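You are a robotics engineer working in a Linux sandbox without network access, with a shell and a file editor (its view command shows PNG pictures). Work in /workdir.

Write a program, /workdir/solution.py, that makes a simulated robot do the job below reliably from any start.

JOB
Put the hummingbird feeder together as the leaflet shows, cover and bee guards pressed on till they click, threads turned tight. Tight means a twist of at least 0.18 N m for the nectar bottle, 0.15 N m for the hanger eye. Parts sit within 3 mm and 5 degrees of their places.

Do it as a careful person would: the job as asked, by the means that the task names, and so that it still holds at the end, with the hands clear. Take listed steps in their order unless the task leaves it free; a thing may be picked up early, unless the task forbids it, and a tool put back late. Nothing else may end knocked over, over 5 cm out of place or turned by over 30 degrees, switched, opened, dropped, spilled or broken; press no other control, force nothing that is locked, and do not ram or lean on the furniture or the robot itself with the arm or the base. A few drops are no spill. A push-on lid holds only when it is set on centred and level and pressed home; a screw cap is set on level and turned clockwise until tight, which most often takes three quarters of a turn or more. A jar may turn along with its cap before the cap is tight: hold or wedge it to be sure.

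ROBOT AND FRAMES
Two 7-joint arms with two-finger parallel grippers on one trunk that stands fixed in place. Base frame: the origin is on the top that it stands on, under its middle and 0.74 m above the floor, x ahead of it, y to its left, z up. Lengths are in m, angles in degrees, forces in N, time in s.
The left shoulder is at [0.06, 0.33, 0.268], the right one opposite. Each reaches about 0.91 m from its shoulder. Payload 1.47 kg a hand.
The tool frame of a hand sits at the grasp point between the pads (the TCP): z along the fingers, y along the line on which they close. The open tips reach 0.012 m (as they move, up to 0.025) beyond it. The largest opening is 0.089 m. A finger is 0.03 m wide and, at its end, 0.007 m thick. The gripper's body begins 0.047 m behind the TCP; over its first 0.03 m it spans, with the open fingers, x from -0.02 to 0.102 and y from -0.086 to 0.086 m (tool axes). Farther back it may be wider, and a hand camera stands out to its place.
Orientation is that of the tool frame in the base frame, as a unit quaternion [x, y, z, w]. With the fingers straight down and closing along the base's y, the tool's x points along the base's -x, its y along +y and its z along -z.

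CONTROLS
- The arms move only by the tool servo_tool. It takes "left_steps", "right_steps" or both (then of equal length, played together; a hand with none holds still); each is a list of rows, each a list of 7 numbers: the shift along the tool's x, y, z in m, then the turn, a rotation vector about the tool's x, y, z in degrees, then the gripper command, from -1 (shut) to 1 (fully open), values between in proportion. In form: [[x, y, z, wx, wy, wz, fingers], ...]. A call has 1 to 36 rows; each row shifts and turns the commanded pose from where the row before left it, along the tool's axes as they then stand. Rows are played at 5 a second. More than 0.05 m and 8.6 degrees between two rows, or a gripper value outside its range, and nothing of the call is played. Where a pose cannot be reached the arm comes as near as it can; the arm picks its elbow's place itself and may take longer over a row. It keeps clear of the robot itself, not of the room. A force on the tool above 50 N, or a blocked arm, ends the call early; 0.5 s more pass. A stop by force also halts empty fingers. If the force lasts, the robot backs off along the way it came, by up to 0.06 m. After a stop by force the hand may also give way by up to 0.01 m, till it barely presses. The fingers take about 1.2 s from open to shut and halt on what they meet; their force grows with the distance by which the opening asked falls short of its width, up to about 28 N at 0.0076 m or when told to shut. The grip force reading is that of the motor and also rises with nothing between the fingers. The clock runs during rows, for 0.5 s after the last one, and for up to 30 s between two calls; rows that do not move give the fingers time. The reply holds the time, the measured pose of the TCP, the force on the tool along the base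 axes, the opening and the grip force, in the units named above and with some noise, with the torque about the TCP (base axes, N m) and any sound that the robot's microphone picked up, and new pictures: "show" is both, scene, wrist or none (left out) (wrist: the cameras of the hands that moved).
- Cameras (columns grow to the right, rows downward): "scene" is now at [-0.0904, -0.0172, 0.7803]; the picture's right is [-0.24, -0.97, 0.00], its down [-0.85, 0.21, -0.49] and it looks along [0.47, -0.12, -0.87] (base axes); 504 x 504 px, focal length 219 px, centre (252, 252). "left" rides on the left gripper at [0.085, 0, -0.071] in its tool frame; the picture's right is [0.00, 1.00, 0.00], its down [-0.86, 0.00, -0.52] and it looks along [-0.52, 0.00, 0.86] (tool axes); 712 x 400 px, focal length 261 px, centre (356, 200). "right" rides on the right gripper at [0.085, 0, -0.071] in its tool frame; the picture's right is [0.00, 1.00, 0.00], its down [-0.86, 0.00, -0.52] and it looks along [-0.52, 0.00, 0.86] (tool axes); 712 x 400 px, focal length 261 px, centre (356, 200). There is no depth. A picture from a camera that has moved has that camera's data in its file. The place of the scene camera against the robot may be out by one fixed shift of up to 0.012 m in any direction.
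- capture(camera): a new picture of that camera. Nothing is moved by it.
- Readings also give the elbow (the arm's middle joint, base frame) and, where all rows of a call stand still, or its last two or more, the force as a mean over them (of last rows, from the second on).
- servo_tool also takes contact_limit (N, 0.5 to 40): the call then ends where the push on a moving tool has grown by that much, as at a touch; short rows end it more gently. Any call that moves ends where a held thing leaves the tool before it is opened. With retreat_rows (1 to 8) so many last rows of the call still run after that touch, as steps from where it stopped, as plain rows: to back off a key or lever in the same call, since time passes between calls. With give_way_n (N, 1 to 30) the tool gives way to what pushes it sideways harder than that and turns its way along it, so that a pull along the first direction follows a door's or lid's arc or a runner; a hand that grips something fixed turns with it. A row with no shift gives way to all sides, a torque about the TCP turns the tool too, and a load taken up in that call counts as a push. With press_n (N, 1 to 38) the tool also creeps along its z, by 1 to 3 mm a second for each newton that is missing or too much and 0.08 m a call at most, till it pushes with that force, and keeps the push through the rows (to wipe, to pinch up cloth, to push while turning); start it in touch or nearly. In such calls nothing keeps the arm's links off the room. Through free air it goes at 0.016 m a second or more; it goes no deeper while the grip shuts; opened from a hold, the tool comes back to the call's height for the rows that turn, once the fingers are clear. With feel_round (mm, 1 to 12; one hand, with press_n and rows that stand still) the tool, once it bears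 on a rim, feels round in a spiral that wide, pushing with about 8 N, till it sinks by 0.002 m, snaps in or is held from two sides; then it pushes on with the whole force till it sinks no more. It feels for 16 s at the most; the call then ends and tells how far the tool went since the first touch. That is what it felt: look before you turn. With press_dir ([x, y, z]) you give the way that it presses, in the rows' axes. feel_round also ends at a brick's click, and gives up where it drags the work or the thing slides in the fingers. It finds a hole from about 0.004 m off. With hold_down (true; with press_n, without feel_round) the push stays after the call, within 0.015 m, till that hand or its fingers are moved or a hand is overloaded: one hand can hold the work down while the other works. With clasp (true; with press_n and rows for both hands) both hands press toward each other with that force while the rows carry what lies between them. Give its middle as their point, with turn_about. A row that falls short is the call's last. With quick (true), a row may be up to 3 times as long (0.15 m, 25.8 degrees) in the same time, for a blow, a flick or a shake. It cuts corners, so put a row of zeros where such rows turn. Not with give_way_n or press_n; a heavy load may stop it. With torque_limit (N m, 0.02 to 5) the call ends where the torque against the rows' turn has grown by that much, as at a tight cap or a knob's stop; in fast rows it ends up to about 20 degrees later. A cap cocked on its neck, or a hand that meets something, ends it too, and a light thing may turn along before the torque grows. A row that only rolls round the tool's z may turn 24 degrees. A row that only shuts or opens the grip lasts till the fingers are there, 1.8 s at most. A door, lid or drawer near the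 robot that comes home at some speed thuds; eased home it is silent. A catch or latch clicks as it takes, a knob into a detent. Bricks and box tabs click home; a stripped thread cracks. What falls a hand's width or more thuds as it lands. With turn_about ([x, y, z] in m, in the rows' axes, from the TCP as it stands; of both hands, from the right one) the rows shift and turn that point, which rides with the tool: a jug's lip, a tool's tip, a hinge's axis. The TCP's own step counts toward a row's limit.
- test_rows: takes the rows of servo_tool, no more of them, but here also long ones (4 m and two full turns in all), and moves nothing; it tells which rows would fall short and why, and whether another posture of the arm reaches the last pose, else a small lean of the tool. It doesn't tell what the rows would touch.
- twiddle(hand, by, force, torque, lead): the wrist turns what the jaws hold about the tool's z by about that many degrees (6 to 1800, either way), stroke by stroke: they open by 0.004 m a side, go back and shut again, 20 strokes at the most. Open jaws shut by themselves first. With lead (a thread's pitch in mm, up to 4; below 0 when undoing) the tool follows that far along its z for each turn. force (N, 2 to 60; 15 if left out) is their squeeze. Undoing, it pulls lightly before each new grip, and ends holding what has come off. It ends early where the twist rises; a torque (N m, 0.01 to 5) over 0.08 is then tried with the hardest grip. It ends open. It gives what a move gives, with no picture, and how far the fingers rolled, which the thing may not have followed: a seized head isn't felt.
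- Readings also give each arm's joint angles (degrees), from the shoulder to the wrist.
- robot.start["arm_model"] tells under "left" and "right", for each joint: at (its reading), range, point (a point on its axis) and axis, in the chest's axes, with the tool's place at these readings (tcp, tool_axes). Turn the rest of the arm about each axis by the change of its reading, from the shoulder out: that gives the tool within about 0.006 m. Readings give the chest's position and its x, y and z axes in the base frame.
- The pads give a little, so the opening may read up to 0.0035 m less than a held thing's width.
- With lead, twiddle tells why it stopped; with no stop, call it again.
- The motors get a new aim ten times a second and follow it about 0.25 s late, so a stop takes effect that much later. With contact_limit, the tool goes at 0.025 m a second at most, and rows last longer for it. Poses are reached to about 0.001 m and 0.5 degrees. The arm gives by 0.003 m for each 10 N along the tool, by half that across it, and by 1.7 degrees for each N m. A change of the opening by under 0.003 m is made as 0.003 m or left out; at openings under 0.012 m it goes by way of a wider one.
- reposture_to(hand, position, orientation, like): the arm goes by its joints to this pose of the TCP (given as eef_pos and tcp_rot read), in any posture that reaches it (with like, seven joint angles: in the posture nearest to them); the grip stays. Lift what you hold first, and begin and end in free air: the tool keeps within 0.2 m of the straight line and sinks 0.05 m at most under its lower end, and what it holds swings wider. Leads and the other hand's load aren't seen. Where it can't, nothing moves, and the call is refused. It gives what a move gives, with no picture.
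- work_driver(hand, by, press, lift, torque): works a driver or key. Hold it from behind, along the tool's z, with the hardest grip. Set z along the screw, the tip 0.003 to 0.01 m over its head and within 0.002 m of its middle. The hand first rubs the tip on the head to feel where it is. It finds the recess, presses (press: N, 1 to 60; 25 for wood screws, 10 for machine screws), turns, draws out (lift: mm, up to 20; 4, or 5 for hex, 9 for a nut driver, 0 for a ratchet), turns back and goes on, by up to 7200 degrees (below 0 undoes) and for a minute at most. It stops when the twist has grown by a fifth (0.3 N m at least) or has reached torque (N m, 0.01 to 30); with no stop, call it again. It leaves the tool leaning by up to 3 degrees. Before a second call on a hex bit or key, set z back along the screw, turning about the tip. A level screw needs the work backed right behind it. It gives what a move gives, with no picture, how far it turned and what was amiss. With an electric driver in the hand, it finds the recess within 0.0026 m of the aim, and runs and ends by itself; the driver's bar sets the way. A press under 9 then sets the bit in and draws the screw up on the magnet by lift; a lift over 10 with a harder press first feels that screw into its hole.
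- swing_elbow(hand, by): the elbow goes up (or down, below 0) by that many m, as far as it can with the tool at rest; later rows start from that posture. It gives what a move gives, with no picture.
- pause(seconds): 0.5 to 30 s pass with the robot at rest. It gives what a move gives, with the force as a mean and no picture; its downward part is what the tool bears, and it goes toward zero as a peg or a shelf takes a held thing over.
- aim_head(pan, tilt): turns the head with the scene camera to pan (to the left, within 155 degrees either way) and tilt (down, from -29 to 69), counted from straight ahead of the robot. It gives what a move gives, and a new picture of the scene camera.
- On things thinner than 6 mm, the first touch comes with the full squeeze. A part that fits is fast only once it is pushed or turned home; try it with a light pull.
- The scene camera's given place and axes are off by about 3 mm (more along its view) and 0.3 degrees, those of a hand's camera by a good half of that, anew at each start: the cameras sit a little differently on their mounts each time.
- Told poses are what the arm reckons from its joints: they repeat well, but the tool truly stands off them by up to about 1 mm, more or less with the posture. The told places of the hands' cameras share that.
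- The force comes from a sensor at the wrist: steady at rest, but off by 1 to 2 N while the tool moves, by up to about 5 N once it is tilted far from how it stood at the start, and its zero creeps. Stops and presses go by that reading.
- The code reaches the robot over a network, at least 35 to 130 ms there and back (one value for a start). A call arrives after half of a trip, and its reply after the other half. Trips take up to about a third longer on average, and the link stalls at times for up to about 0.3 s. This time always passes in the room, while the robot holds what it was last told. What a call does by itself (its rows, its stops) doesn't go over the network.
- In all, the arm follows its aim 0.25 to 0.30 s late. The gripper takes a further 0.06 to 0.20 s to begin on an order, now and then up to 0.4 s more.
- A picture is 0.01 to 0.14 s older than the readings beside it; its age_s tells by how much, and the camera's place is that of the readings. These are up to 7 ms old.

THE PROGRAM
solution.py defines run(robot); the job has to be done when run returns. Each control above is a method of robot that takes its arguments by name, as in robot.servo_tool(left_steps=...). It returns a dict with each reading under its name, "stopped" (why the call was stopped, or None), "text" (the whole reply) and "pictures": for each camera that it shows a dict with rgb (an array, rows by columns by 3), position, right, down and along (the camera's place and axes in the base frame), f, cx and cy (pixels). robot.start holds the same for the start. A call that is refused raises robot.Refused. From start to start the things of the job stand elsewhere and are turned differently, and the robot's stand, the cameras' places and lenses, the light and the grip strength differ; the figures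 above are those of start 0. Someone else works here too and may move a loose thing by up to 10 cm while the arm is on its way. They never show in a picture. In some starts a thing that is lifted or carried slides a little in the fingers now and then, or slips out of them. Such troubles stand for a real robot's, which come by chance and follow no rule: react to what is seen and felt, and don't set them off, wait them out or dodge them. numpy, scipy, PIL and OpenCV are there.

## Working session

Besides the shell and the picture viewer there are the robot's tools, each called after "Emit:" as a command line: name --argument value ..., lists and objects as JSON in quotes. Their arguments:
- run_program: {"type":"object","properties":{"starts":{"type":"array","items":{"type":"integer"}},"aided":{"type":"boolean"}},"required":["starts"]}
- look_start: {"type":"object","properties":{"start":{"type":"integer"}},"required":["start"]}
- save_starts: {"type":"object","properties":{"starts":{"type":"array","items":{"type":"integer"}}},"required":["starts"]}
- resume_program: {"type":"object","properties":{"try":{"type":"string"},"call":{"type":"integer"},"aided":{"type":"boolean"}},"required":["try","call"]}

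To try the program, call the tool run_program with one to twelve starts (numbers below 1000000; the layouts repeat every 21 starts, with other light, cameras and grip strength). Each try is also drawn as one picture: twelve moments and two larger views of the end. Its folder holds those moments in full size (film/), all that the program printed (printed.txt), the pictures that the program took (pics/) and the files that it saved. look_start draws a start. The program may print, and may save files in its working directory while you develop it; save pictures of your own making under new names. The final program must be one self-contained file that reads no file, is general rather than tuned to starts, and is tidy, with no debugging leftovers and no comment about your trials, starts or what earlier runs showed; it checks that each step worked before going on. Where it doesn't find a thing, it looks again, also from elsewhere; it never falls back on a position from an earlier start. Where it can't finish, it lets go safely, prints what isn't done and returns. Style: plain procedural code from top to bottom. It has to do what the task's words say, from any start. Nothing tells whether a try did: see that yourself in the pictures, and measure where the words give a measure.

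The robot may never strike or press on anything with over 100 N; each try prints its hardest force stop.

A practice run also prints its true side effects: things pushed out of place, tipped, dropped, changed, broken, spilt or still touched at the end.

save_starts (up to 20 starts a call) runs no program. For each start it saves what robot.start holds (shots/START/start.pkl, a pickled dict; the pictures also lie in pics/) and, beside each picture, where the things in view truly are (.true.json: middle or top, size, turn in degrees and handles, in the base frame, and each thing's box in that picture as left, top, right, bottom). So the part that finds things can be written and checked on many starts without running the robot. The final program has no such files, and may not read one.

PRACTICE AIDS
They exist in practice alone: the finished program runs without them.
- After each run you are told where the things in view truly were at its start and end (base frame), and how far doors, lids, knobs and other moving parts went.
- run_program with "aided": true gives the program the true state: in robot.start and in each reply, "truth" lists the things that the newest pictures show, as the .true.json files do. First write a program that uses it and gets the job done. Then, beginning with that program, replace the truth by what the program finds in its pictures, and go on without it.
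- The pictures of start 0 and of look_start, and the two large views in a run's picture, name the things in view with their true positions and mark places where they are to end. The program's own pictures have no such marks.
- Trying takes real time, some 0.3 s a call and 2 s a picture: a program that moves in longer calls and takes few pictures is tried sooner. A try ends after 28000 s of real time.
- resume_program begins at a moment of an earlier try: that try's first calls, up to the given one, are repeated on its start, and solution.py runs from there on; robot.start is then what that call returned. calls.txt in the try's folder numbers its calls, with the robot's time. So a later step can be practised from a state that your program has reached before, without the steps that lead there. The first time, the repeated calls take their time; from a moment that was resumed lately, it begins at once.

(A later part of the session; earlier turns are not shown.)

Emit:
run_program --starts '[133,134,143,144,145,146,147,148,149,150,151,152]' --aided true

```text
start 133: the program ran to its end; ended at 987 s after 653 calls; force stops 0; side effects: none; picture: runs/035_start133/film.png
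truly, at the start (base frame, m): feeder basin middle [0.33, -0.115, 0.017], turned 42.0 degrees; perch ring middle [0.477, -0.355, 0.006], turned -40.0 degrees; feeder flower middle [0.632, -0.221, 0.004], turned 71.0 degrees; feeder flower middle [0.692, -0.26, 0.004], turned -85.0 degrees; feeder flower middle [0.393, 0.004, 0.004], turned -80.0 degrees; feeder flower middle [0.353, 0.106, 0.004], turned 179.0 degrees; feeder flower middle [0.521, -0.138, 0.004], turned -47.0 degrees; ant moat middle [0.594, -0.455, 0.007], turned 104.0 degrees; feeder cover middle [0.118, -0.174, 0.018], turned 143.0 degrees; bee guard middle [0.228, 0.174, 0.007], turned -13.0 degrees; bee guard middle [0.406, -0.213, 0.007], turned 99.0 degrees; nectar bottle middle [0.282, 0.01, 0.026], turned 50.0 degrees; hanger eye middle [0.22, 0.1, 0.011], turned -13.0 degrees; leaflet middle [0.315, -0.556, 0.133], turned 139.0 degrees
truly, at the end (base frame, m): feeder basin middle [0.319, -0.1, 0.017], turned 17.0 degrees; perch ring middle [0.319, -0.1, 0.014], turned 77.0 degrees; feeder flower middle [0.295, -0.139, 0.042], turned -32.0 degrees; feeder flower middle [0.275, -0.088, 0.042], turned -104.0 degrees; feeder flower middle [0.362, -0.083, 0.042], turned 111.0 degrees; feeder flower middle [0.316, -0.054, 0.042], turned -105.0 degrees; ant moat middle [0.319, -0.099, 0.18], turned 147.0 degrees; feeder cover middle [0.319, -0.1, 0.041], turned 76.0 degrees; bee guard middle [0.295, -0.139, 0.053], turned -40.0 degrees; bee guard middle [0.316, -0.054, 0.053], turned 86.0 degrees; bee guard middle [0.274, -0.089, 0.053], turned -90.0 degrees; nectar bottle middle [0.319, -0.1, 0.113], turned 71.0 degrees; hanger eye middle [0.319, -0.1, 0.204], turned 154.0 degrees
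Setback: the eye slipped.
Setback: the eye slid in the fingers.
The feeder is assembled.
t 986.8 calls 653 pics 76 cpu 64

start 134: the program ran to its end; ended at 1079 s after 738 calls; force stops 0; side effects: none; picture: runs/035_start134/film.png
truly, at the start (base frame, m): feeder basin middle [0.44, 0.153, 0.017], turned -171.0 degrees; perch ring middle [0.654, 0.11, 0.006], turned -105.0 degrees; feeder flower middle [0.626, 0.341, 0.004], turned -38.0 degrees; feeder flower middle [0.814, 0.214, 0.004], turned -112.0 degrees; feeder flower middle [0.535, 0.265, 0.004], turned 117.0 degrees; feeder flower middle [0.738, 0.3, 0.004], turned -36.0 degrees; feeder flower middle [0.34, 0.357, 0.004], turned 114.0 degrees; ant moat middle [0.864, 0.29, 0.007], turned 93.0 degrees; feeder cover middle [0.232, 0.192, 0.018], turned -3.0 degrees; bee guard middle [0.412, 0.261, 0.007], turned 141.0 degrees; bee guard middle [0.255, 0.365, 0.007], turned 97.0 degrees; bee guard middle [0.335, 0.304, 0.007], turned -169.0 degrees; nectar bottle middle [0.168, 0.009, 0.026], turned 6.0 degrees; hanger eye middle [0.294, -0.033, 0.011], turned -126.0 degrees; leaflet middle [0.579, -0.209, 0.133], turned 166.0 degrees
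truly, at the end (base frame, m): feeder basin middle [0.445, 0.149, 0.017], turned 151.0 degrees; perch ring middle [0.446, 0.15, 0.014], turned -103.0 degrees; feeder flower middle [0.416, 0.184, 0.042], turned -67.0 degrees; feeder flower middle [0.449, 0.104, 0.042], turned 148.0 degrees; feeder flower middle [0.469, 0.188, 0.042], turned 76.0 degrees; feeder flower middle [0.49, 0.138, 0.042], turned -68.0 degrees; feeder flower middle [0.403, 0.132, 0.042], turned 5.0 degrees; ant moat middle [0.446, 0.15, 0.18], turned 174.0 degrees; feeder cover middle [0.445, 0.149, 0.041], turned -31.0 degrees; bee guard middle [0.449, 0.104, 0.053], turned 116.0 degrees; bee guard middle [0.403, 0.132, 0.053], turned 47.0 degrees; bee guard middle [0.469, 0.189, 0.053], turned -153.0 degrees; bee guard middle [0.415, 0.184, 0.053], turned 154.0 degrees; bee guard middle [0.49, 0.139, 0.053], turned -39.0 degrees; nectar bottle middle [0.445, 0.149, 0.113], turned 48.0 degrees; hanger eye middle [0.445, 0.149, 0.204], turned -76.0 degrees
Setback: the guard is nowhere to be seen.
The feeder is assembled.
t 1079.4 calls 738 pics 103 cpu 60

start 143: the program ran to its end; ended at 934 s after 610 calls; force stops 0; side effects: none; picture: runs/035_start143/film.png
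truly, at the start (base frame, m): feeder basin middle [0.381, -0.12, 0.017], turned 110.0 degrees; perch ring middle [0.578, -0.295, 0.006], turned 33.0 degrees; feeder flower middle [0.814, -0.269, 0.004], turned -10.0 degrees; feeder flower middle [0.626, -0.101, 0.004], turned -136.0 degrees; feeder flower middle [0.452, 0.031, 0.004], turned 153.0 degrees; feeder flower middle [0.557, -0.087, 0.004], turned 90.0 degrees; feeder flower middle [0.476, 0.097, 0.004], turned -123.0 degrees; ant moat middle [0.647, -0.477, 0.007], turned -60.0 degrees; feeder cover middle [0.171, -0.002, 0.018], turned -140.0 degrees; bee guard middle [0.503, -0.02, 0.007], turned 28.0 degrees; bee guard middle [0.427, 0.137, 0.007], turned 175.0 degrees; bee guard middle [0.399, 0.045, 0.007], turned -13.0 degrees; nectar bottle middle [0.03, 0.156, 0.026], turned 26.0 degrees; hanger eye middle [0.338, 0.047, 0.011], turned 155.0 degrees; leaflet middle [0.327, -0.462, 0.133], turned 131.0 degrees
truly, at the end (base frame, m): feeder basin middle [0.381, -0.118, 0.017], turned 102.0 degrees; perch ring middle [0.381, -0.118, 0.014], turned 22.0 degrees; feeder flower middle [0.37, -0.163, 0.042], turned -86.0 degrees; feeder flower middle [0.416, -0.089, 0.042], turned -86.0 degrees; feeder flower middle [0.335, -0.122, 0.042], turned 130.0 degrees; feeder flower middle [0.364, -0.075, 0.042], turned 130.0 degrees; feeder flower middle [0.42, -0.143, 0.042], turned -158.0 degrees; ant moat middle [0.38, -0.119, 0.18], turned 7.0 degrees; feeder cover middle [0.381, -0.118, 0.041], turned 166.0 degrees; bee guard middle [0.363, -0.076, 0.053], turned 21.0 degrees; bee guard middle [0.416, -0.089, 0.053], turned 168.0 degrees; bee guard middle [0.335, -0.122, 0.053], turned -9.0 degrees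; bee guard middle [0.42, -0.143, 0.053], turned -68.0 degrees; nectar bottle middle [0.381, -0.118, 0.113], turned 60.0 degrees; hanger eye middle [0.381, -0.118, 0.204], turned -90.0 degrees; leaflet middle [0.327, -0.462, 0.133], turned 131.0 degrees
Setback: the grip on the cover is 0 mm wide.
The feeder is assembled.
t 933.5 calls 610 pics 67 cpu 56

start 144: the program ran to its end; ended at 896 s after 593 calls; force stops 0; side effects: none; picture: runs/035_start144/film.png
truly, at the start (base frame, m): feeder basin middle [0.392, -0.111, 0.017], turned -134.0 degrees; perch ring middle [0.504, -0.274, 0.006], turned -146.0 degrees; feeder flower middle [0.619, -0.408, 0.004], turned -133.0 degrees; feeder flower middle [0.663, -0.316, 0.004], turned 23.0 degrees; feeder flower middle [0.633, -0.159, 0.004], turned 64.0 degrees; feeder flower middle [0.524, -0.061, 0.004], turned -42.0 degrees; feeder flower middle [0.684, -0.242, 0.004], turned 18.0 degrees; ant moat middle [0.774, -0.264, 0.007], turned 32.0 degrees; feeder cover middle [0.283, 0.027, 0.018], turned 38.0 degrees; bee guard middle [0.338, 0.179, 0.007], turned -70.0 degrees; bee guard middle [0.444, 0.038, 0.007], turned 4.0 degrees; bee guard middle [0.482, -0.011, 0.007], turned 164.0 degrees; nectar bottle middle [0.183, 0.28, 0.026], turned 65.0 degrees; hanger eye middle [0.375, 0.227, 0.011], turned 167.0 degrees; leaflet middle [0.321, -0.519, 0.133], turned 150.0 degrees
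truly, at the end (base frame, m): feeder basin middle [0.393, -0.112, 0.017], turned -149.0 degrees; perch ring middle [0.393, -0.113, 0.014], turned -154.0 degrees; feeder flower middle [0.4, -0.067, 0.042], turned -118.0 degrees; feeder flower middle [0.413, -0.154, 0.042], turned 98.0 degrees; feeder flower middle [0.352, -0.091, 0.042], turned 27.0 degrees; feeder flower middle [0.36, -0.145, 0.042], turned -46.0 degrees; feeder flower middle [0.438, -0.106, 0.042], turned 26.0 degrees; ant moat middle [0.392, -0.113, 0.18], turned -103.0 degrees; feeder cover middle [0.393, -0.112, 0.041], turned -9.0 degrees; bee guard middle [0.352, -0.091, 0.053], turned -134.0 degrees; bee guard middle [0.438, -0.105, 0.053], turned -23.0 degrees; bee guard middle [0.36, -0.144, 0.053], turned 160.0 degrees; bee guard middle [0.4, -0.067, 0.053], turned -33.0 degrees; bee guard middle [0.413, -0.153, 0.053], turned -10.0 degrees; nectar bottle middle [0.393, -0.112, 0.113], turned -42.0 degrees; hanger eye middle [0.393, -0.112, 0.204], turned -124.0 degrees
Setback: the right arm did not get through.
The feeder is assembled.
t 895.7 calls 593 pics 67 cpu 46

start 145: the program ran to its end; ended at 1118 s after 743 calls; force stops 0; side effects: none; picture: runs/035_start145/film.png
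truly, at the start (base frame, m): feeder basin middle [0.381, -0.106, 0.017], turned 132.0 degrees; perch ring middle [0.493, -0.278, 0.006], turned -133.0 degrees; feeder flower middle [0.742, -0.266, 0.004], turned -148.0 degrees; feeder flower middle [0.571, -0.122, 0.004], turned 108.0 degrees; feeder flower middle [0.533, -0.052, 0.004], turned 3.0 degrees; feeder flower middle [0.722, -0.346, 0.004], turned 62.0 degrees; feeder flower middle [0.645, -0.204, 0.004], turned 9.0 degrees; ant moat middle [0.594, -0.389, 0.007], turned 125.0 degrees; feeder cover middle [0.261, 0.032, 0.018], turned 53.0 degrees; bee guard middle [0.405, 0.145, 0.007], turned -86.0 degrees; bee guard middle [0.384, 0.193, 0.007], turned -53.0 degrees; bee guard middle [0.463, -0.016, 0.007], turned 46.0 degrees; bee guard middle [0.432, 0.06, 0.007], turned 33.0 degrees; nectar bottle middle [0.23, 0.269, 0.026], turned 106.0 degrees; hanger eye middle [0.107, 0.14, 0.011], turned 68.0 degrees; leaflet middle [0.4, -0.498, 0.133], turned 133.0 degrees
truly, at the end (base frame, m): feeder basin middle [0.2, -0.151, 0.017], turned -45.0 degrees; perch ring middle [0.201, -0.15, 0.014], turned -76.0 degrees; feeder flower middle [0.203, -0.105, 0.042], turned -112.0 degrees; feeder flower middle [0.158, -0.134, 0.042], turned 103.0 degrees; feeder flower middle [0.171, -0.186, 0.042], turned -40.0 degrees; feeder flower middle [0.224, -0.19, 0.042], turned 32.0 degrees; feeder flower middle [0.245, -0.14, 0.042], turned 176.0 degrees; ant moat middle [0.2, -0.152, 0.18], turned -130.0 degrees; feeder cover middle [0.2, -0.151, 0.041], turned -4.0 degrees; bee guard middle [0.224, -0.19, 0.053], turned 109.0 degrees; bee guard middle [0.171, -0.186, 0.053], turned 110.0 degrees; bee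 guard middle [0.203, -0.105, 0.053], turned -171.0 degrees; bee guard middle [0.157, -0.134, 0.053], turned -7.0 degrees; bee guard middle [0.245, -0.14, 0.053], turned -36.0 degrees; nectar bottle middle [0.2, -0.151, 0.113], turned 15.0 degrees; hanger eye middle [0.2, -0.151, 0.204], turned -172.0 degrees
Setback: the ring cannot be mounted with this grip.
Setback: no free way for the left arm.
Setback: the fingers came down on something at the cover.
Setback: the flower cannot be mounted with this grip.
Setback: the flower cannot be mounted with this grip.
The feeder is assembled.
t 1118.1 calls 743 pics 84 cpu 83

start 146: the program ran to its end; ended at 930 s after 621 calls; force stops 0; side effects: none; picture: runs/035_start146/film.png
truly, at the start (base frame, m): feeder basin middle [0.322, -0.166, 0.017], turned -48.0 degrees; perch ring middle [0.466, -0.308, 0.006], turned 148.0 degrees; feeder flower middle [0.67, -0.275, 0.004], turned 170.0 degrees; feeder flower middle [0.598, -0.396, 0.004], turned 79.0 degrees; feeder flower middle [0.735, -0.353, 0.004], turned -130.0 degrees; feeder flower middle [0.618, -0.124, 0.004], turned 94.0 degrees; feeder flower middle [0.47, -0.05, 0.004], turned 57.0 degrees; ant moat middle [0.556, -0.492, 0.007], turned 179.0 degrees; feeder cover middle [0.122, -0.128, 0.018], turned 41.0 degrees; bee guard middle [0.335, 0.013, 0.007], turned -71.0 degrees; bee guard middle [0.474, -0.11, 0.007], turned -115.0 degrees; bee guard middle [0.433, -0.085, 0.007], turned 37.0 degrees; nectar bottle middle [0.243, -0.003, 0.026], turned -44.0 degrees; hanger eye middle [0.149, 0.096, 0.011], turned 91.0 degrees; leaflet middle [0.239, -0.595, 0.133], turned 140.0 degrees
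truly, at the end (base frame, m): feeder basin middle [0.321, -0.169, 0.017], turned -68.0 degrees; perch ring middle [0.322, -0.169, 0.014], turned -134.0 degrees; feeder flower middle [0.354, -0.202, 0.042], turned -170.0 degrees; feeder flower middle [0.276, -0.163, 0.042], turned 118.0 degrees; feeder flower middle [0.362, -0.148, 0.042], turned -172.0 degrees; feeder flower middle [0.314, -0.124, 0.042], turned 118.0 degrees; feeder flower middle [0.302, -0.21, 0.042], turned 46.0 degrees; ant moat middle [0.321, -0.17, 0.18], turned -169.0 degrees; feeder cover middle [0.321, -0.169, 0.041], turned 10.0 degrees; bee guard middle [0.362, -0.148, 0.053], turned -114.0 degrees; bee guard middle [0.313, -0.124, 0.053], turned -159.0 degrees; bee guard middle [0.276, -0.163, 0.053], turned 4.0 degrees; bee guard middle [0.354, -0.201, 0.053], turned 133.0 degrees; nectar bottle middle [0.321, -0.169, 0.113], turned 27.0 degrees; hanger eye middle [0.321, -0.169, 0.204], turned 72.0 degrees
Setback: the ring cannot be mounted with this grip.
The feeder is assembled.
t 930.2 calls 621 pics 68 cpu 60

start 147: the program ran to its end; ended at 948 s after 638 calls; force stops 0; side effects: none; picture: runs/035_start147/film.png
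truly, at the start (base frame, m): feeder basin middle [0.509, -0.17, 0.017], turned 33.0 degrees; perch ring middle [0.288, -0.11, 0.006], turned -87.0 degrees; feeder flower middle [0.156, -0.229, 0.004], turned 169.0 degrees; feeder flower middle [0.361, -0.286, 0.004], turned 151.0 degrees; feeder flower middle [0.265, -0.281, 0.004], turned 80.0 degrees; feeder flower middle [0.552, -0.028, 0.004], turned 5.0 degrees; ant moat middle [0.039, -0.171, 0.007], turned -146.0 degrees; feeder cover middle [0.768, -0.244, 0.018], turned 148.0 degrees; bee guard middle [0.422, -0.308, 0.007], turned 10.0 degrees; bee guard middle [0.505, -0.011, 0.007], turned 177.0 degrees; bee guard middle [0.927, -0.304, 0.007], turned -139.0 degrees; bee guard middle [0.647, -0.177, 0.007], turned 167.0 degrees; bee guard middle [0.522, -0.333, 0.007], turned -23.0 degrees; nectar bottle middle [0.655, 0.048, 0.026], turned -119.0 degrees; hanger eye middle [0.781, -0.028, 0.011], turned -66.0 degrees; leaflet middle [0.28, 0.132, 0.133], turned 5.0 degrees
truly, at the end (base frame, m): feeder basin middle [0.51, -0.171, 0.017], turned 26.0 degrees; perch ring middle [0.51, -0.171, 0.014], turned -122.0 degrees; feeder flower middle [0.546, -0.14, 0.042], turned -158.0 degrees; feeder flower middle [0.5, -0.216, 0.042], turned -85.0 degrees; feeder flower middle [0.55, -0.195, 0.042], turned -157.0 degrees; feeder flower middle [0.492, -0.128, 0.042], turned 59.0 degrees; feeder flower middle [0.464, -0.175, 0.042], turned -13.0 degrees; ant moat middle [0.511, -0.171, 0.18], turned -34.0 degrees; feeder cover middle [0.51, -0.171, 0.041], turned -121.0 degrees; bee guard middle [0.55, -0.194, 0.053], turned 14.0 degrees; bee guard middle [0.492, -0.129, 0.053], turned -118.0 degrees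; bee guard middle [0.545, -0.14, 0.053], turned 95.0 degrees; bee guard middle [0.464, -0.175, 0.053], turned 173.0 degrees; bee guard middle [0.5, -0.216, 0.053], turned -78.0 degrees; nectar bottle middle [0.51, -0.171, 0.113], turned -54.0 degrees; hanger eye middle [0.51, -0.171, 0.204], turned 122.0 degrees
The feeder is assembled.
t 948.2 calls 638 pics 69 cpu 52

start 148: the program ran to its end; ended at 944 s after 605 calls; force stops 0; side effects: none; picture: runs/035_start148/film.png
truly, at the start (base frame, m): feeder basin middle [0.313, -0.165, 0.017], turned 45.0 degrees; perch ring middle [0.445, -0.325, 0.006], turned 15.0 degrees; feeder flower middle [0.59, -0.229, 0.004], turned 142.0 degrees; feeder flower middle [0.516, -0.16, 0.004], turned -122.0 degrees; feeder flower middle [0.491, -0.536, 0.004], turned -96.0 degrees; feeder flower middle [0.421, 0.015, 0.004], turned 114.0 degrees; feeder flower middle [0.213, -0.238, 0.004], turned -117.0 degrees; ant moat middle [0.615, -0.551, 0.007], turned -27.0 degrees; feeder cover middle [0.085, -0.146, 0.018], turned -46.0 degrees; bee guard middle [0.277, 0.167, 0.007], turned 31.0 degrees; bee guard middle [0.251, 0.097, 0.007], turned -14.0 degrees; bee guard middle [0.321, 0.139, 0.007], turned 89.0 degrees; bee guard middle [0.374, 0.034, 0.007], turned 8.0 degrees; nectar bottle middle [0.081, 0.167, 0.026], turned 99.0 degrees; hanger eye middle [0.292, 0.021, 0.011], turned -141.0 degrees; leaflet middle [0.247, -0.546, 0.133], turned 130.0 degrees
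truly, at the end (base frame, m): feeder basin middle [0.313, -0.165, 0.017], turned 21.0 degrees; perch ring middle [0.313, -0.164, 0.014], turned 6.0 degrees; feeder flower middle [0.309, -0.119, 0.042], turned 42.0 degrees; feeder flower middle [0.269, -0.154, 0.042], turned -175.0 degrees; feeder flower middle [0.355, -0.147, 0.042], turned -175.0 degrees; feeder flower middle [0.29, -0.204, 0.042], turned -103.0 degrees; ant moat middle [0.314, -0.165, 0.18], turned -61.0 degrees; feeder cover middle [0.313, -0.165, 0.041], turned -66.0 degrees; bee guard middle [0.355, -0.146, 0.053], turned -74.0 degrees; bee guard middle [0.29, -0.204, 0.053], turned -110.0 degrees; bee guard middle [0.268, -0.155, 0.053], turned 17.0 degrees; bee guard middle [0.309, -0.119, 0.053], turned 16.0 degrees; nectar bottle middle [0.313, -0.165, 0.113], turned -4.0 degrees; hanger eye middle [0.313, -0.165, 0.204], turned -73.0 degrees
Setback: the bottle slipped.
The feeder is assembled.
t 943.5 calls 605 pics 67 cpu 47

start 149: the program ran to its end; ended at 1057 s after 673 calls; force stops 0; side effects: none; picture: runs/035_start149/film.png
truly, at the start (base frame, m): feeder basin middle [0.349, 0.042, 0.017], turned -158.0 degrees; perch ring middle [0.642, 0.122, 0.006], turned 170.0 degrees; feeder flower middle [0.74, 0.353, 0.004], turned -77.0 degrees; feeder flower middle [0.801, 0.056, 0.004], turned 178.0 degrees; feeder flower middle [0.647, 0.286, 0.004], turned 136.0 degrees; feeder flower middle [0.505, 0.213, 0.004], turned -12.0 degrees; feeder flower middle [0.322, 0.25, 0.004], turned 14.0 degrees; ant moat middle [0.876, 0.193, 0.007], turned -107.0 degrees; feeder cover middle [0.131, 0.168, 0.018], turned -95.0 degrees; bee guard middle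 [0.51, 0.278, 0.007], turned -34.0 degrees; bee guard middle [0.386, 0.238, 0.007], turned -28.0 degrees; bee guard middle [0.376, 0.157, 0.007], turned 72.0 degrees; nectar bottle middle [0.24, 0.249, 0.026], turned 93.0 degrees; leaflet middle [0.698, -0.158, 0.133], turned -175.0 degrees
truly, at the end (base frame, m): feeder basin middle [0.347, 0.042, 0.017], turned 178.0 degrees; perch ring middle [0.348, 0.041, 0.014], turned 173.0 degrees; feeder flower middle [0.389, 0.023, 0.042], turned -151.0 degrees; feeder flower middle [0.378, 0.075, 0.042], turned -150.0 degrees; feeder flower middle [0.302, 0.032, 0.042], turned 66.0 degrees; feeder flower middle [0.324, 0.082, 0.042], turned -78.0 degrees; feeder flower middle [0.342, -0.004, 0.042], turned -78.0 degrees; ant moat middle [0.347, 0.042, 0.18], turned 11.0 degrees; feeder cover middle [0.347, 0.042, 0.041], turned -114.0 degrees; bee guard middle [0.342, -0.004, 0.053], turned -36.0 degrees; bee guard middle [0.377, 0.076, 0.053], turned -11.0 degrees; bee guard middle [0.302, 0.032, 0.053], turned -70.0 degrees; bee guard middle [0.389, 0.023, 0.053], turned -11.0 degrees; nectar bottle middle [0.347, 0.042, 0.113], turned 100.0 degrees; hanger eye middle [0.347, 0.042, 0.204], turned -16.0 degrees; leaflet middle [0.698, -0.158, 0.133], turned -175.0 degrees
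Setback: the right arm did not get through.
The feeder is assembled.
t 1056.6 calls 673 pics 72 cpu 54

start 150: the program ran to its end; ended at 1016 s after 656 calls; force stops 0; side effects: none; picture: runs/035_start150/film.png
truly, at the start (base frame, m): feeder basin middle [0.213, -0.46, 0.017], turned -147.0 degrees; perch ring middle [0.291, -0.127, 0.006], turned -160.0 degrees; feeder flower middle [-0.017, -0.201, 0.004], turned -123.0 degrees; feeder flower middle [0.055, -0.206, 0.004], turned 166.0 degrees; feeder flower middle [0.174, -0.238, 0.004], turned -11.0 degrees; feeder flower middle [0.129, -0.052, 0.004], turned -179.0 degrees; feeder flower middle [0.306, -0.346, 0.004], turned -160.0 degrees; ant moat middle [0.092, 0.057, 0.007], turned 51.0 degrees; feeder cover middle [0.474, -0.274, 0.018], turned -165.0 degrees; bee guard middle [0.604, -0.327, 0.007], turned -18.0 degrees; bee guard middle [0.621, -0.384, 0.007], turned -19.0 degrees; bee guard middle [0.513, -0.481, 0.007], turned 41.0 degrees; bee guard middle [0.346, -0.51, 0.007], turned -71.0 degrees; bee guard middle [0.407, -0.504, 0.007], turned -138.0 degrees; nectar bottle middle [0.697, -0.621, 0.026], turned -161.0 degrees; hanger eye middle [0.492, -0.742, 0.011], turned -78.0 degrees
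truly, at the end (base frame, m): feeder basin middle [0.5, -0.611, 0.017], turned 153.0 degrees; perch ring middle [0.499, -0.611, 0.014], turned 139.0 degrees; feeder flower middle [0.504, -0.566, 0.042], turned 103.0 degrees; feeder flower middle [0.458, -0.593, 0.042], turned 102.0 degrees; feeder flower middle [0.544, -0.601, 0.042], turned -114.0 degrees; feeder flower middle [0.523, -0.651, 0.042], turned -42.0 degrees; feeder flower middle [0.47, -0.646, 0.042], turned 103.0 degrees; ant moat middle [0.499, -0.612, 0.18], turned -159.0 degrees; feeder cover middle [0.5, -0.611, 0.041], turned 139.0 degrees; bee guard middle [0.458, -0.593, 0.053], turned -113.0 degrees; bee guard middle [0.524, -0.651, 0.053], turned -114.0 degrees; bee guard middle [0.47, -0.646, 0.053], turned -7.0 degrees; bee guard middle [0.545, -0.601, 0.053], turned -129.0 degrees; bee guard middle [0.504, -0.566, 0.053], turned -160.0 degrees; nectar bottle middle [0.5, -0.611, 0.113], turned -23.0 degrees; hanger eye middle [0.5, -0.611, 0.204], turned -175.0 degrees
The feeder is assembled.
t 1016.3 calls 656 pics 73 cpu 54

start 151: the program ran to its end; ended at 994 s after 636 calls; force stops 0; side effects: none; picture: runs/035_start151/film.png
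truly, at the start (base frame, m): feeder basin middle [0.32, -0.088, 0.017], turned 134.0 degrees; perch ring middle [0.427, -0.294, 0.006], turned -148.0 degrees; feeder flower middle [0.664, -0.265, 0.004], turned 24.0 degrees; feeder flower middle [0.567, -0.056, 0.004], turned -57.0 degrees; feeder flower middle [0.458, -0.108, 0.004], turned -86.0 degrees; feeder flower middle [0.229, -0.022, 0.004], turned -10.0 degrees; ant moat middle [0.615, -0.177, 0.007], turned -89.0 degrees; feeder cover middle [0.138, -0.184, 0.018], turned 173.0 degrees; bee guard middle [0.533, -0.016, 0.007], turned 169.0 degrees; nectar bottle middle [-0.055, 0.245, 0.026], turned -154.0 degrees; hanger eye middle [0.263, 0.095, 0.011], turned -145.0 degrees; leaflet middle [0.288, -0.502, 0.133], turned 138.0 degrees
truly, at the end (base frame, m): feeder basin middle [0.32, -0.091, 0.017], turned 123.0 degrees; perch ring middle [0.321, -0.09, 0.014], turned -79.0 degrees; feeder flower middle [0.29, -0.125, 0.042], turned 30.0 degrees; feeder flower middle [0.324, -0.045, 0.042], turned -113.0 degrees; feeder flower middle [0.344, -0.13, 0.042], turned -114.0 degrees; feeder flower middle [0.365, -0.081, 0.042], turned 103.0 degrees; feeder flower middle [0.278, -0.072, 0.042], turned -42.0 degrees; ant moat middle [0.321, -0.091, 0.18], turned -82.0 degrees; feeder cover middle [0.32, -0.091, 0.041], turned -149.0 degrees; bee guard middle [0.278, -0.073, 0.053], turned 122.0 degrees; bee guard middle [0.29, -0.125, 0.053], turned 24.0 degrees; bee guard middle [0.365, -0.08, 0.053], turned 68.0 degrees; bee guard middle [0.324, -0.045, 0.053], turned -101.0 degrees; nectar bottle middle [0.32, -0.091, 0.113], turned -146.0 degrees; hanger eye middle [0.32, -0.091, 0.204], turned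 -77.0 degrees
Setback: no free way for the right arm.
Setback: the grip on the flower is 0 mm wide.
The feeder is assembled.
t 994.4 calls 636 pics 70 cpu 67

start 152: the program ran to its end; ended at 888 s after 589 calls; force stops 0; side effects: none; picture: runs/035_start152/film.png
truly, at the start (base frame, m): feeder basin middle [0.56, -0.054, 0.017], turned -71.0 degrees; perch ring middle [0.508, -0.335, 0.006], turned 142.0 degrees; feeder flower middle [0.802, -0.264, 0.004], turned -55.0 degrees; feeder flower middle [0.787, -0.344, 0.004], turned -92.0 degrees; feeder flower middle [0.688, -0.388, 0.004], turned 16.0 degrees; feeder flower middle [0.584, -0.215, 0.004], turned 49.0 degrees; feeder flower middle [0.681, -0.203, 0.004], turned 102.0 degrees; ant moat middle [0.783, -0.488, 0.007], turned 17.0 degrees; feeder cover middle [0.3, 0.027, 0.018], turned 140.0 degrees; bee guard middle [0.467, 0.084, 0.007], turned -89.0 degrees; bee guard middle [0.403, 0.063, 0.007], turned 138.0 degrees; nectar bottle middle [0.373, -0.139, 0.026], turned 49.0 degrees; hanger eye middle [0.232, -0.153, 0.011], turned 93.0 degrees; leaflet middle [0.295, -0.525, 0.133], turned 148.0 degrees
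truly, at the end (base frame, m): feeder basin middle [0.568, -0.054, 0.017], turned -103.0 degrees; perch ring middle [0.568, -0.055, 0.014], turned -145.0 degrees; feeder flower middle [0.594, -0.092, 0.042], turned -37.0 degrees; feeder flower middle [0.568, -0.009, 0.042], turned -38.0 degrees; feeder flower middle [0.524, -0.04, 0.042], turned -109.0 degrees; feeder flower middle [0.611, -0.041, 0.042], turned 35.0 degrees; ant moat middle [0.567, -0.055, 0.18], turned -51.0 degrees; feeder cover middle [0.568, -0.054, 0.041], turned 71.0 degrees; bee guard middle [0.524, -0.039, 0.053], turned -132.0 degrees; bee guard middle [0.594, -0.092, 0.053], turned 25.0 degrees; bee guard middle [0.612, -0.041, 0.053], turned 109.0 degrees; bee guard middle [0.568, -0.008, 0.053], turned -173.0 degrees; nectar bottle middle [0.568, -0.054, 0.113], turned 89.0 degrees; hanger eye middle [0.568, -0.054, 0.204], turned 62.0 degrees
Setback: the grip on the flower is 0 mm wide.
The feeder is assembled.
t 888.0 calls 589 pics 69 cpu 43
```

```bash
cd /workdir; ls; wc -l src/*; ls -d */ | head -80
```

```text
__pycache__
dev
pics
runs
shots
solution.py
src
start0
tmp
    91 src/00_head.py
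   143 src/10_arm.py
    60 src/20_parts.py
   122 src/30_view.py
    76 src/35_room.py
   208 src/40_find.py
   299 src/45_measure.py
   257 src/50_space.py
   265 src/55_grips.py
   271 src/60_move.py
   489 src/70_work.py
     4 src/build.sh
  2285 total
__pycache__/
dev/
pics/
runs/
shots/
src/
start0/
tmp/
```

```bash
cd /workdir; ls runs | grep ^035; for r in runs/035_*; do echo == $r; grep -n -i -E 'pop|EXCEPTION|blocked|STOP|setback|cannot|did not' $r/log.txt | cut -c1-200 | head -12; done; cat dev/lg.sh
```

```text
035_start133
035_start134
035_start143
035_start144
035_start145
035_start146
035_start147
035_start148
035_start149
035_start150
035_start151
035_start152
== runs/035_start133
273: 787.3 c514 p63 STOP servo_tool stopped in row 3 (right hand): the held thing left the tool; the commanded pose is now the measured one
275: 789.5 c515 p63 SETBACK the eye slipped
297: 845.9 c556 p69 SETBACK the eye slid in the fingers
== runs/035_start134
204: 583.7 c415 p80 SETBACK the guard is nowhere to be seen
== runs/035_start143
26: 104.2 c67 p18 SETBACK the grip on the cover is 0 mm wide
== runs/035_start144
200: 517.7 c349 p51 SETBACK the right arm did not get through
== runs/035_start145
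15:  65.0 c49 p16 SETBACK the ring cannot be mounted with this grip
48: 184.5 c121 p25 SETBACK no free way for the left arm
70: 273.7 c169 p31 SETBACK the fingers came down on something at the cover
140: 457.4 c295 p45 SETBACK the flower cannot be mounted with this grip
166: 530.0 c342 p50 SETBACK the flower cannot be mounted with this grip
== runs/035_start146
14:  62.8 c45 p15 SETBACK the ring cannot be mounted with this grip
== runs/035_start147
== runs/035_start148
212: 563.0 c369 p51 STOP reposture_to stopped (left hand): the held thing left the tool; the commanded pose is now the measured one
216: 566.1 c370 p51 SETBACK the bottle slipped
== runs/035_start149
197: 559.4 c363 p51 SETBACK the right arm did not get through
== runs/035_start150
== runs/035_start151
83: 252.2 c164 p29 SETBACK no free way for the right arm
91: 282.9 c182 p31 SETBACK the grip on the flower is 0 mm wide
== runs/035_start152
71: 210.4 c138 p27 SETBACK the grip on the flower is 0 mm wide
#!/bin/bash
# lg.sh run from to
f=$(ls -d /workdir/runs/$1* | head -1)/log.txt
awk -v a=${2:-0} -v b=${3:-99999} '$1>=a && $1<=b' $f | grep -v -E "${4:-hover err|believed feeder|dots fit|feeder outline|> recover|TEXT heard: snap}" | cut -c1-${5:-170} | sed 's/  */ /g'
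```

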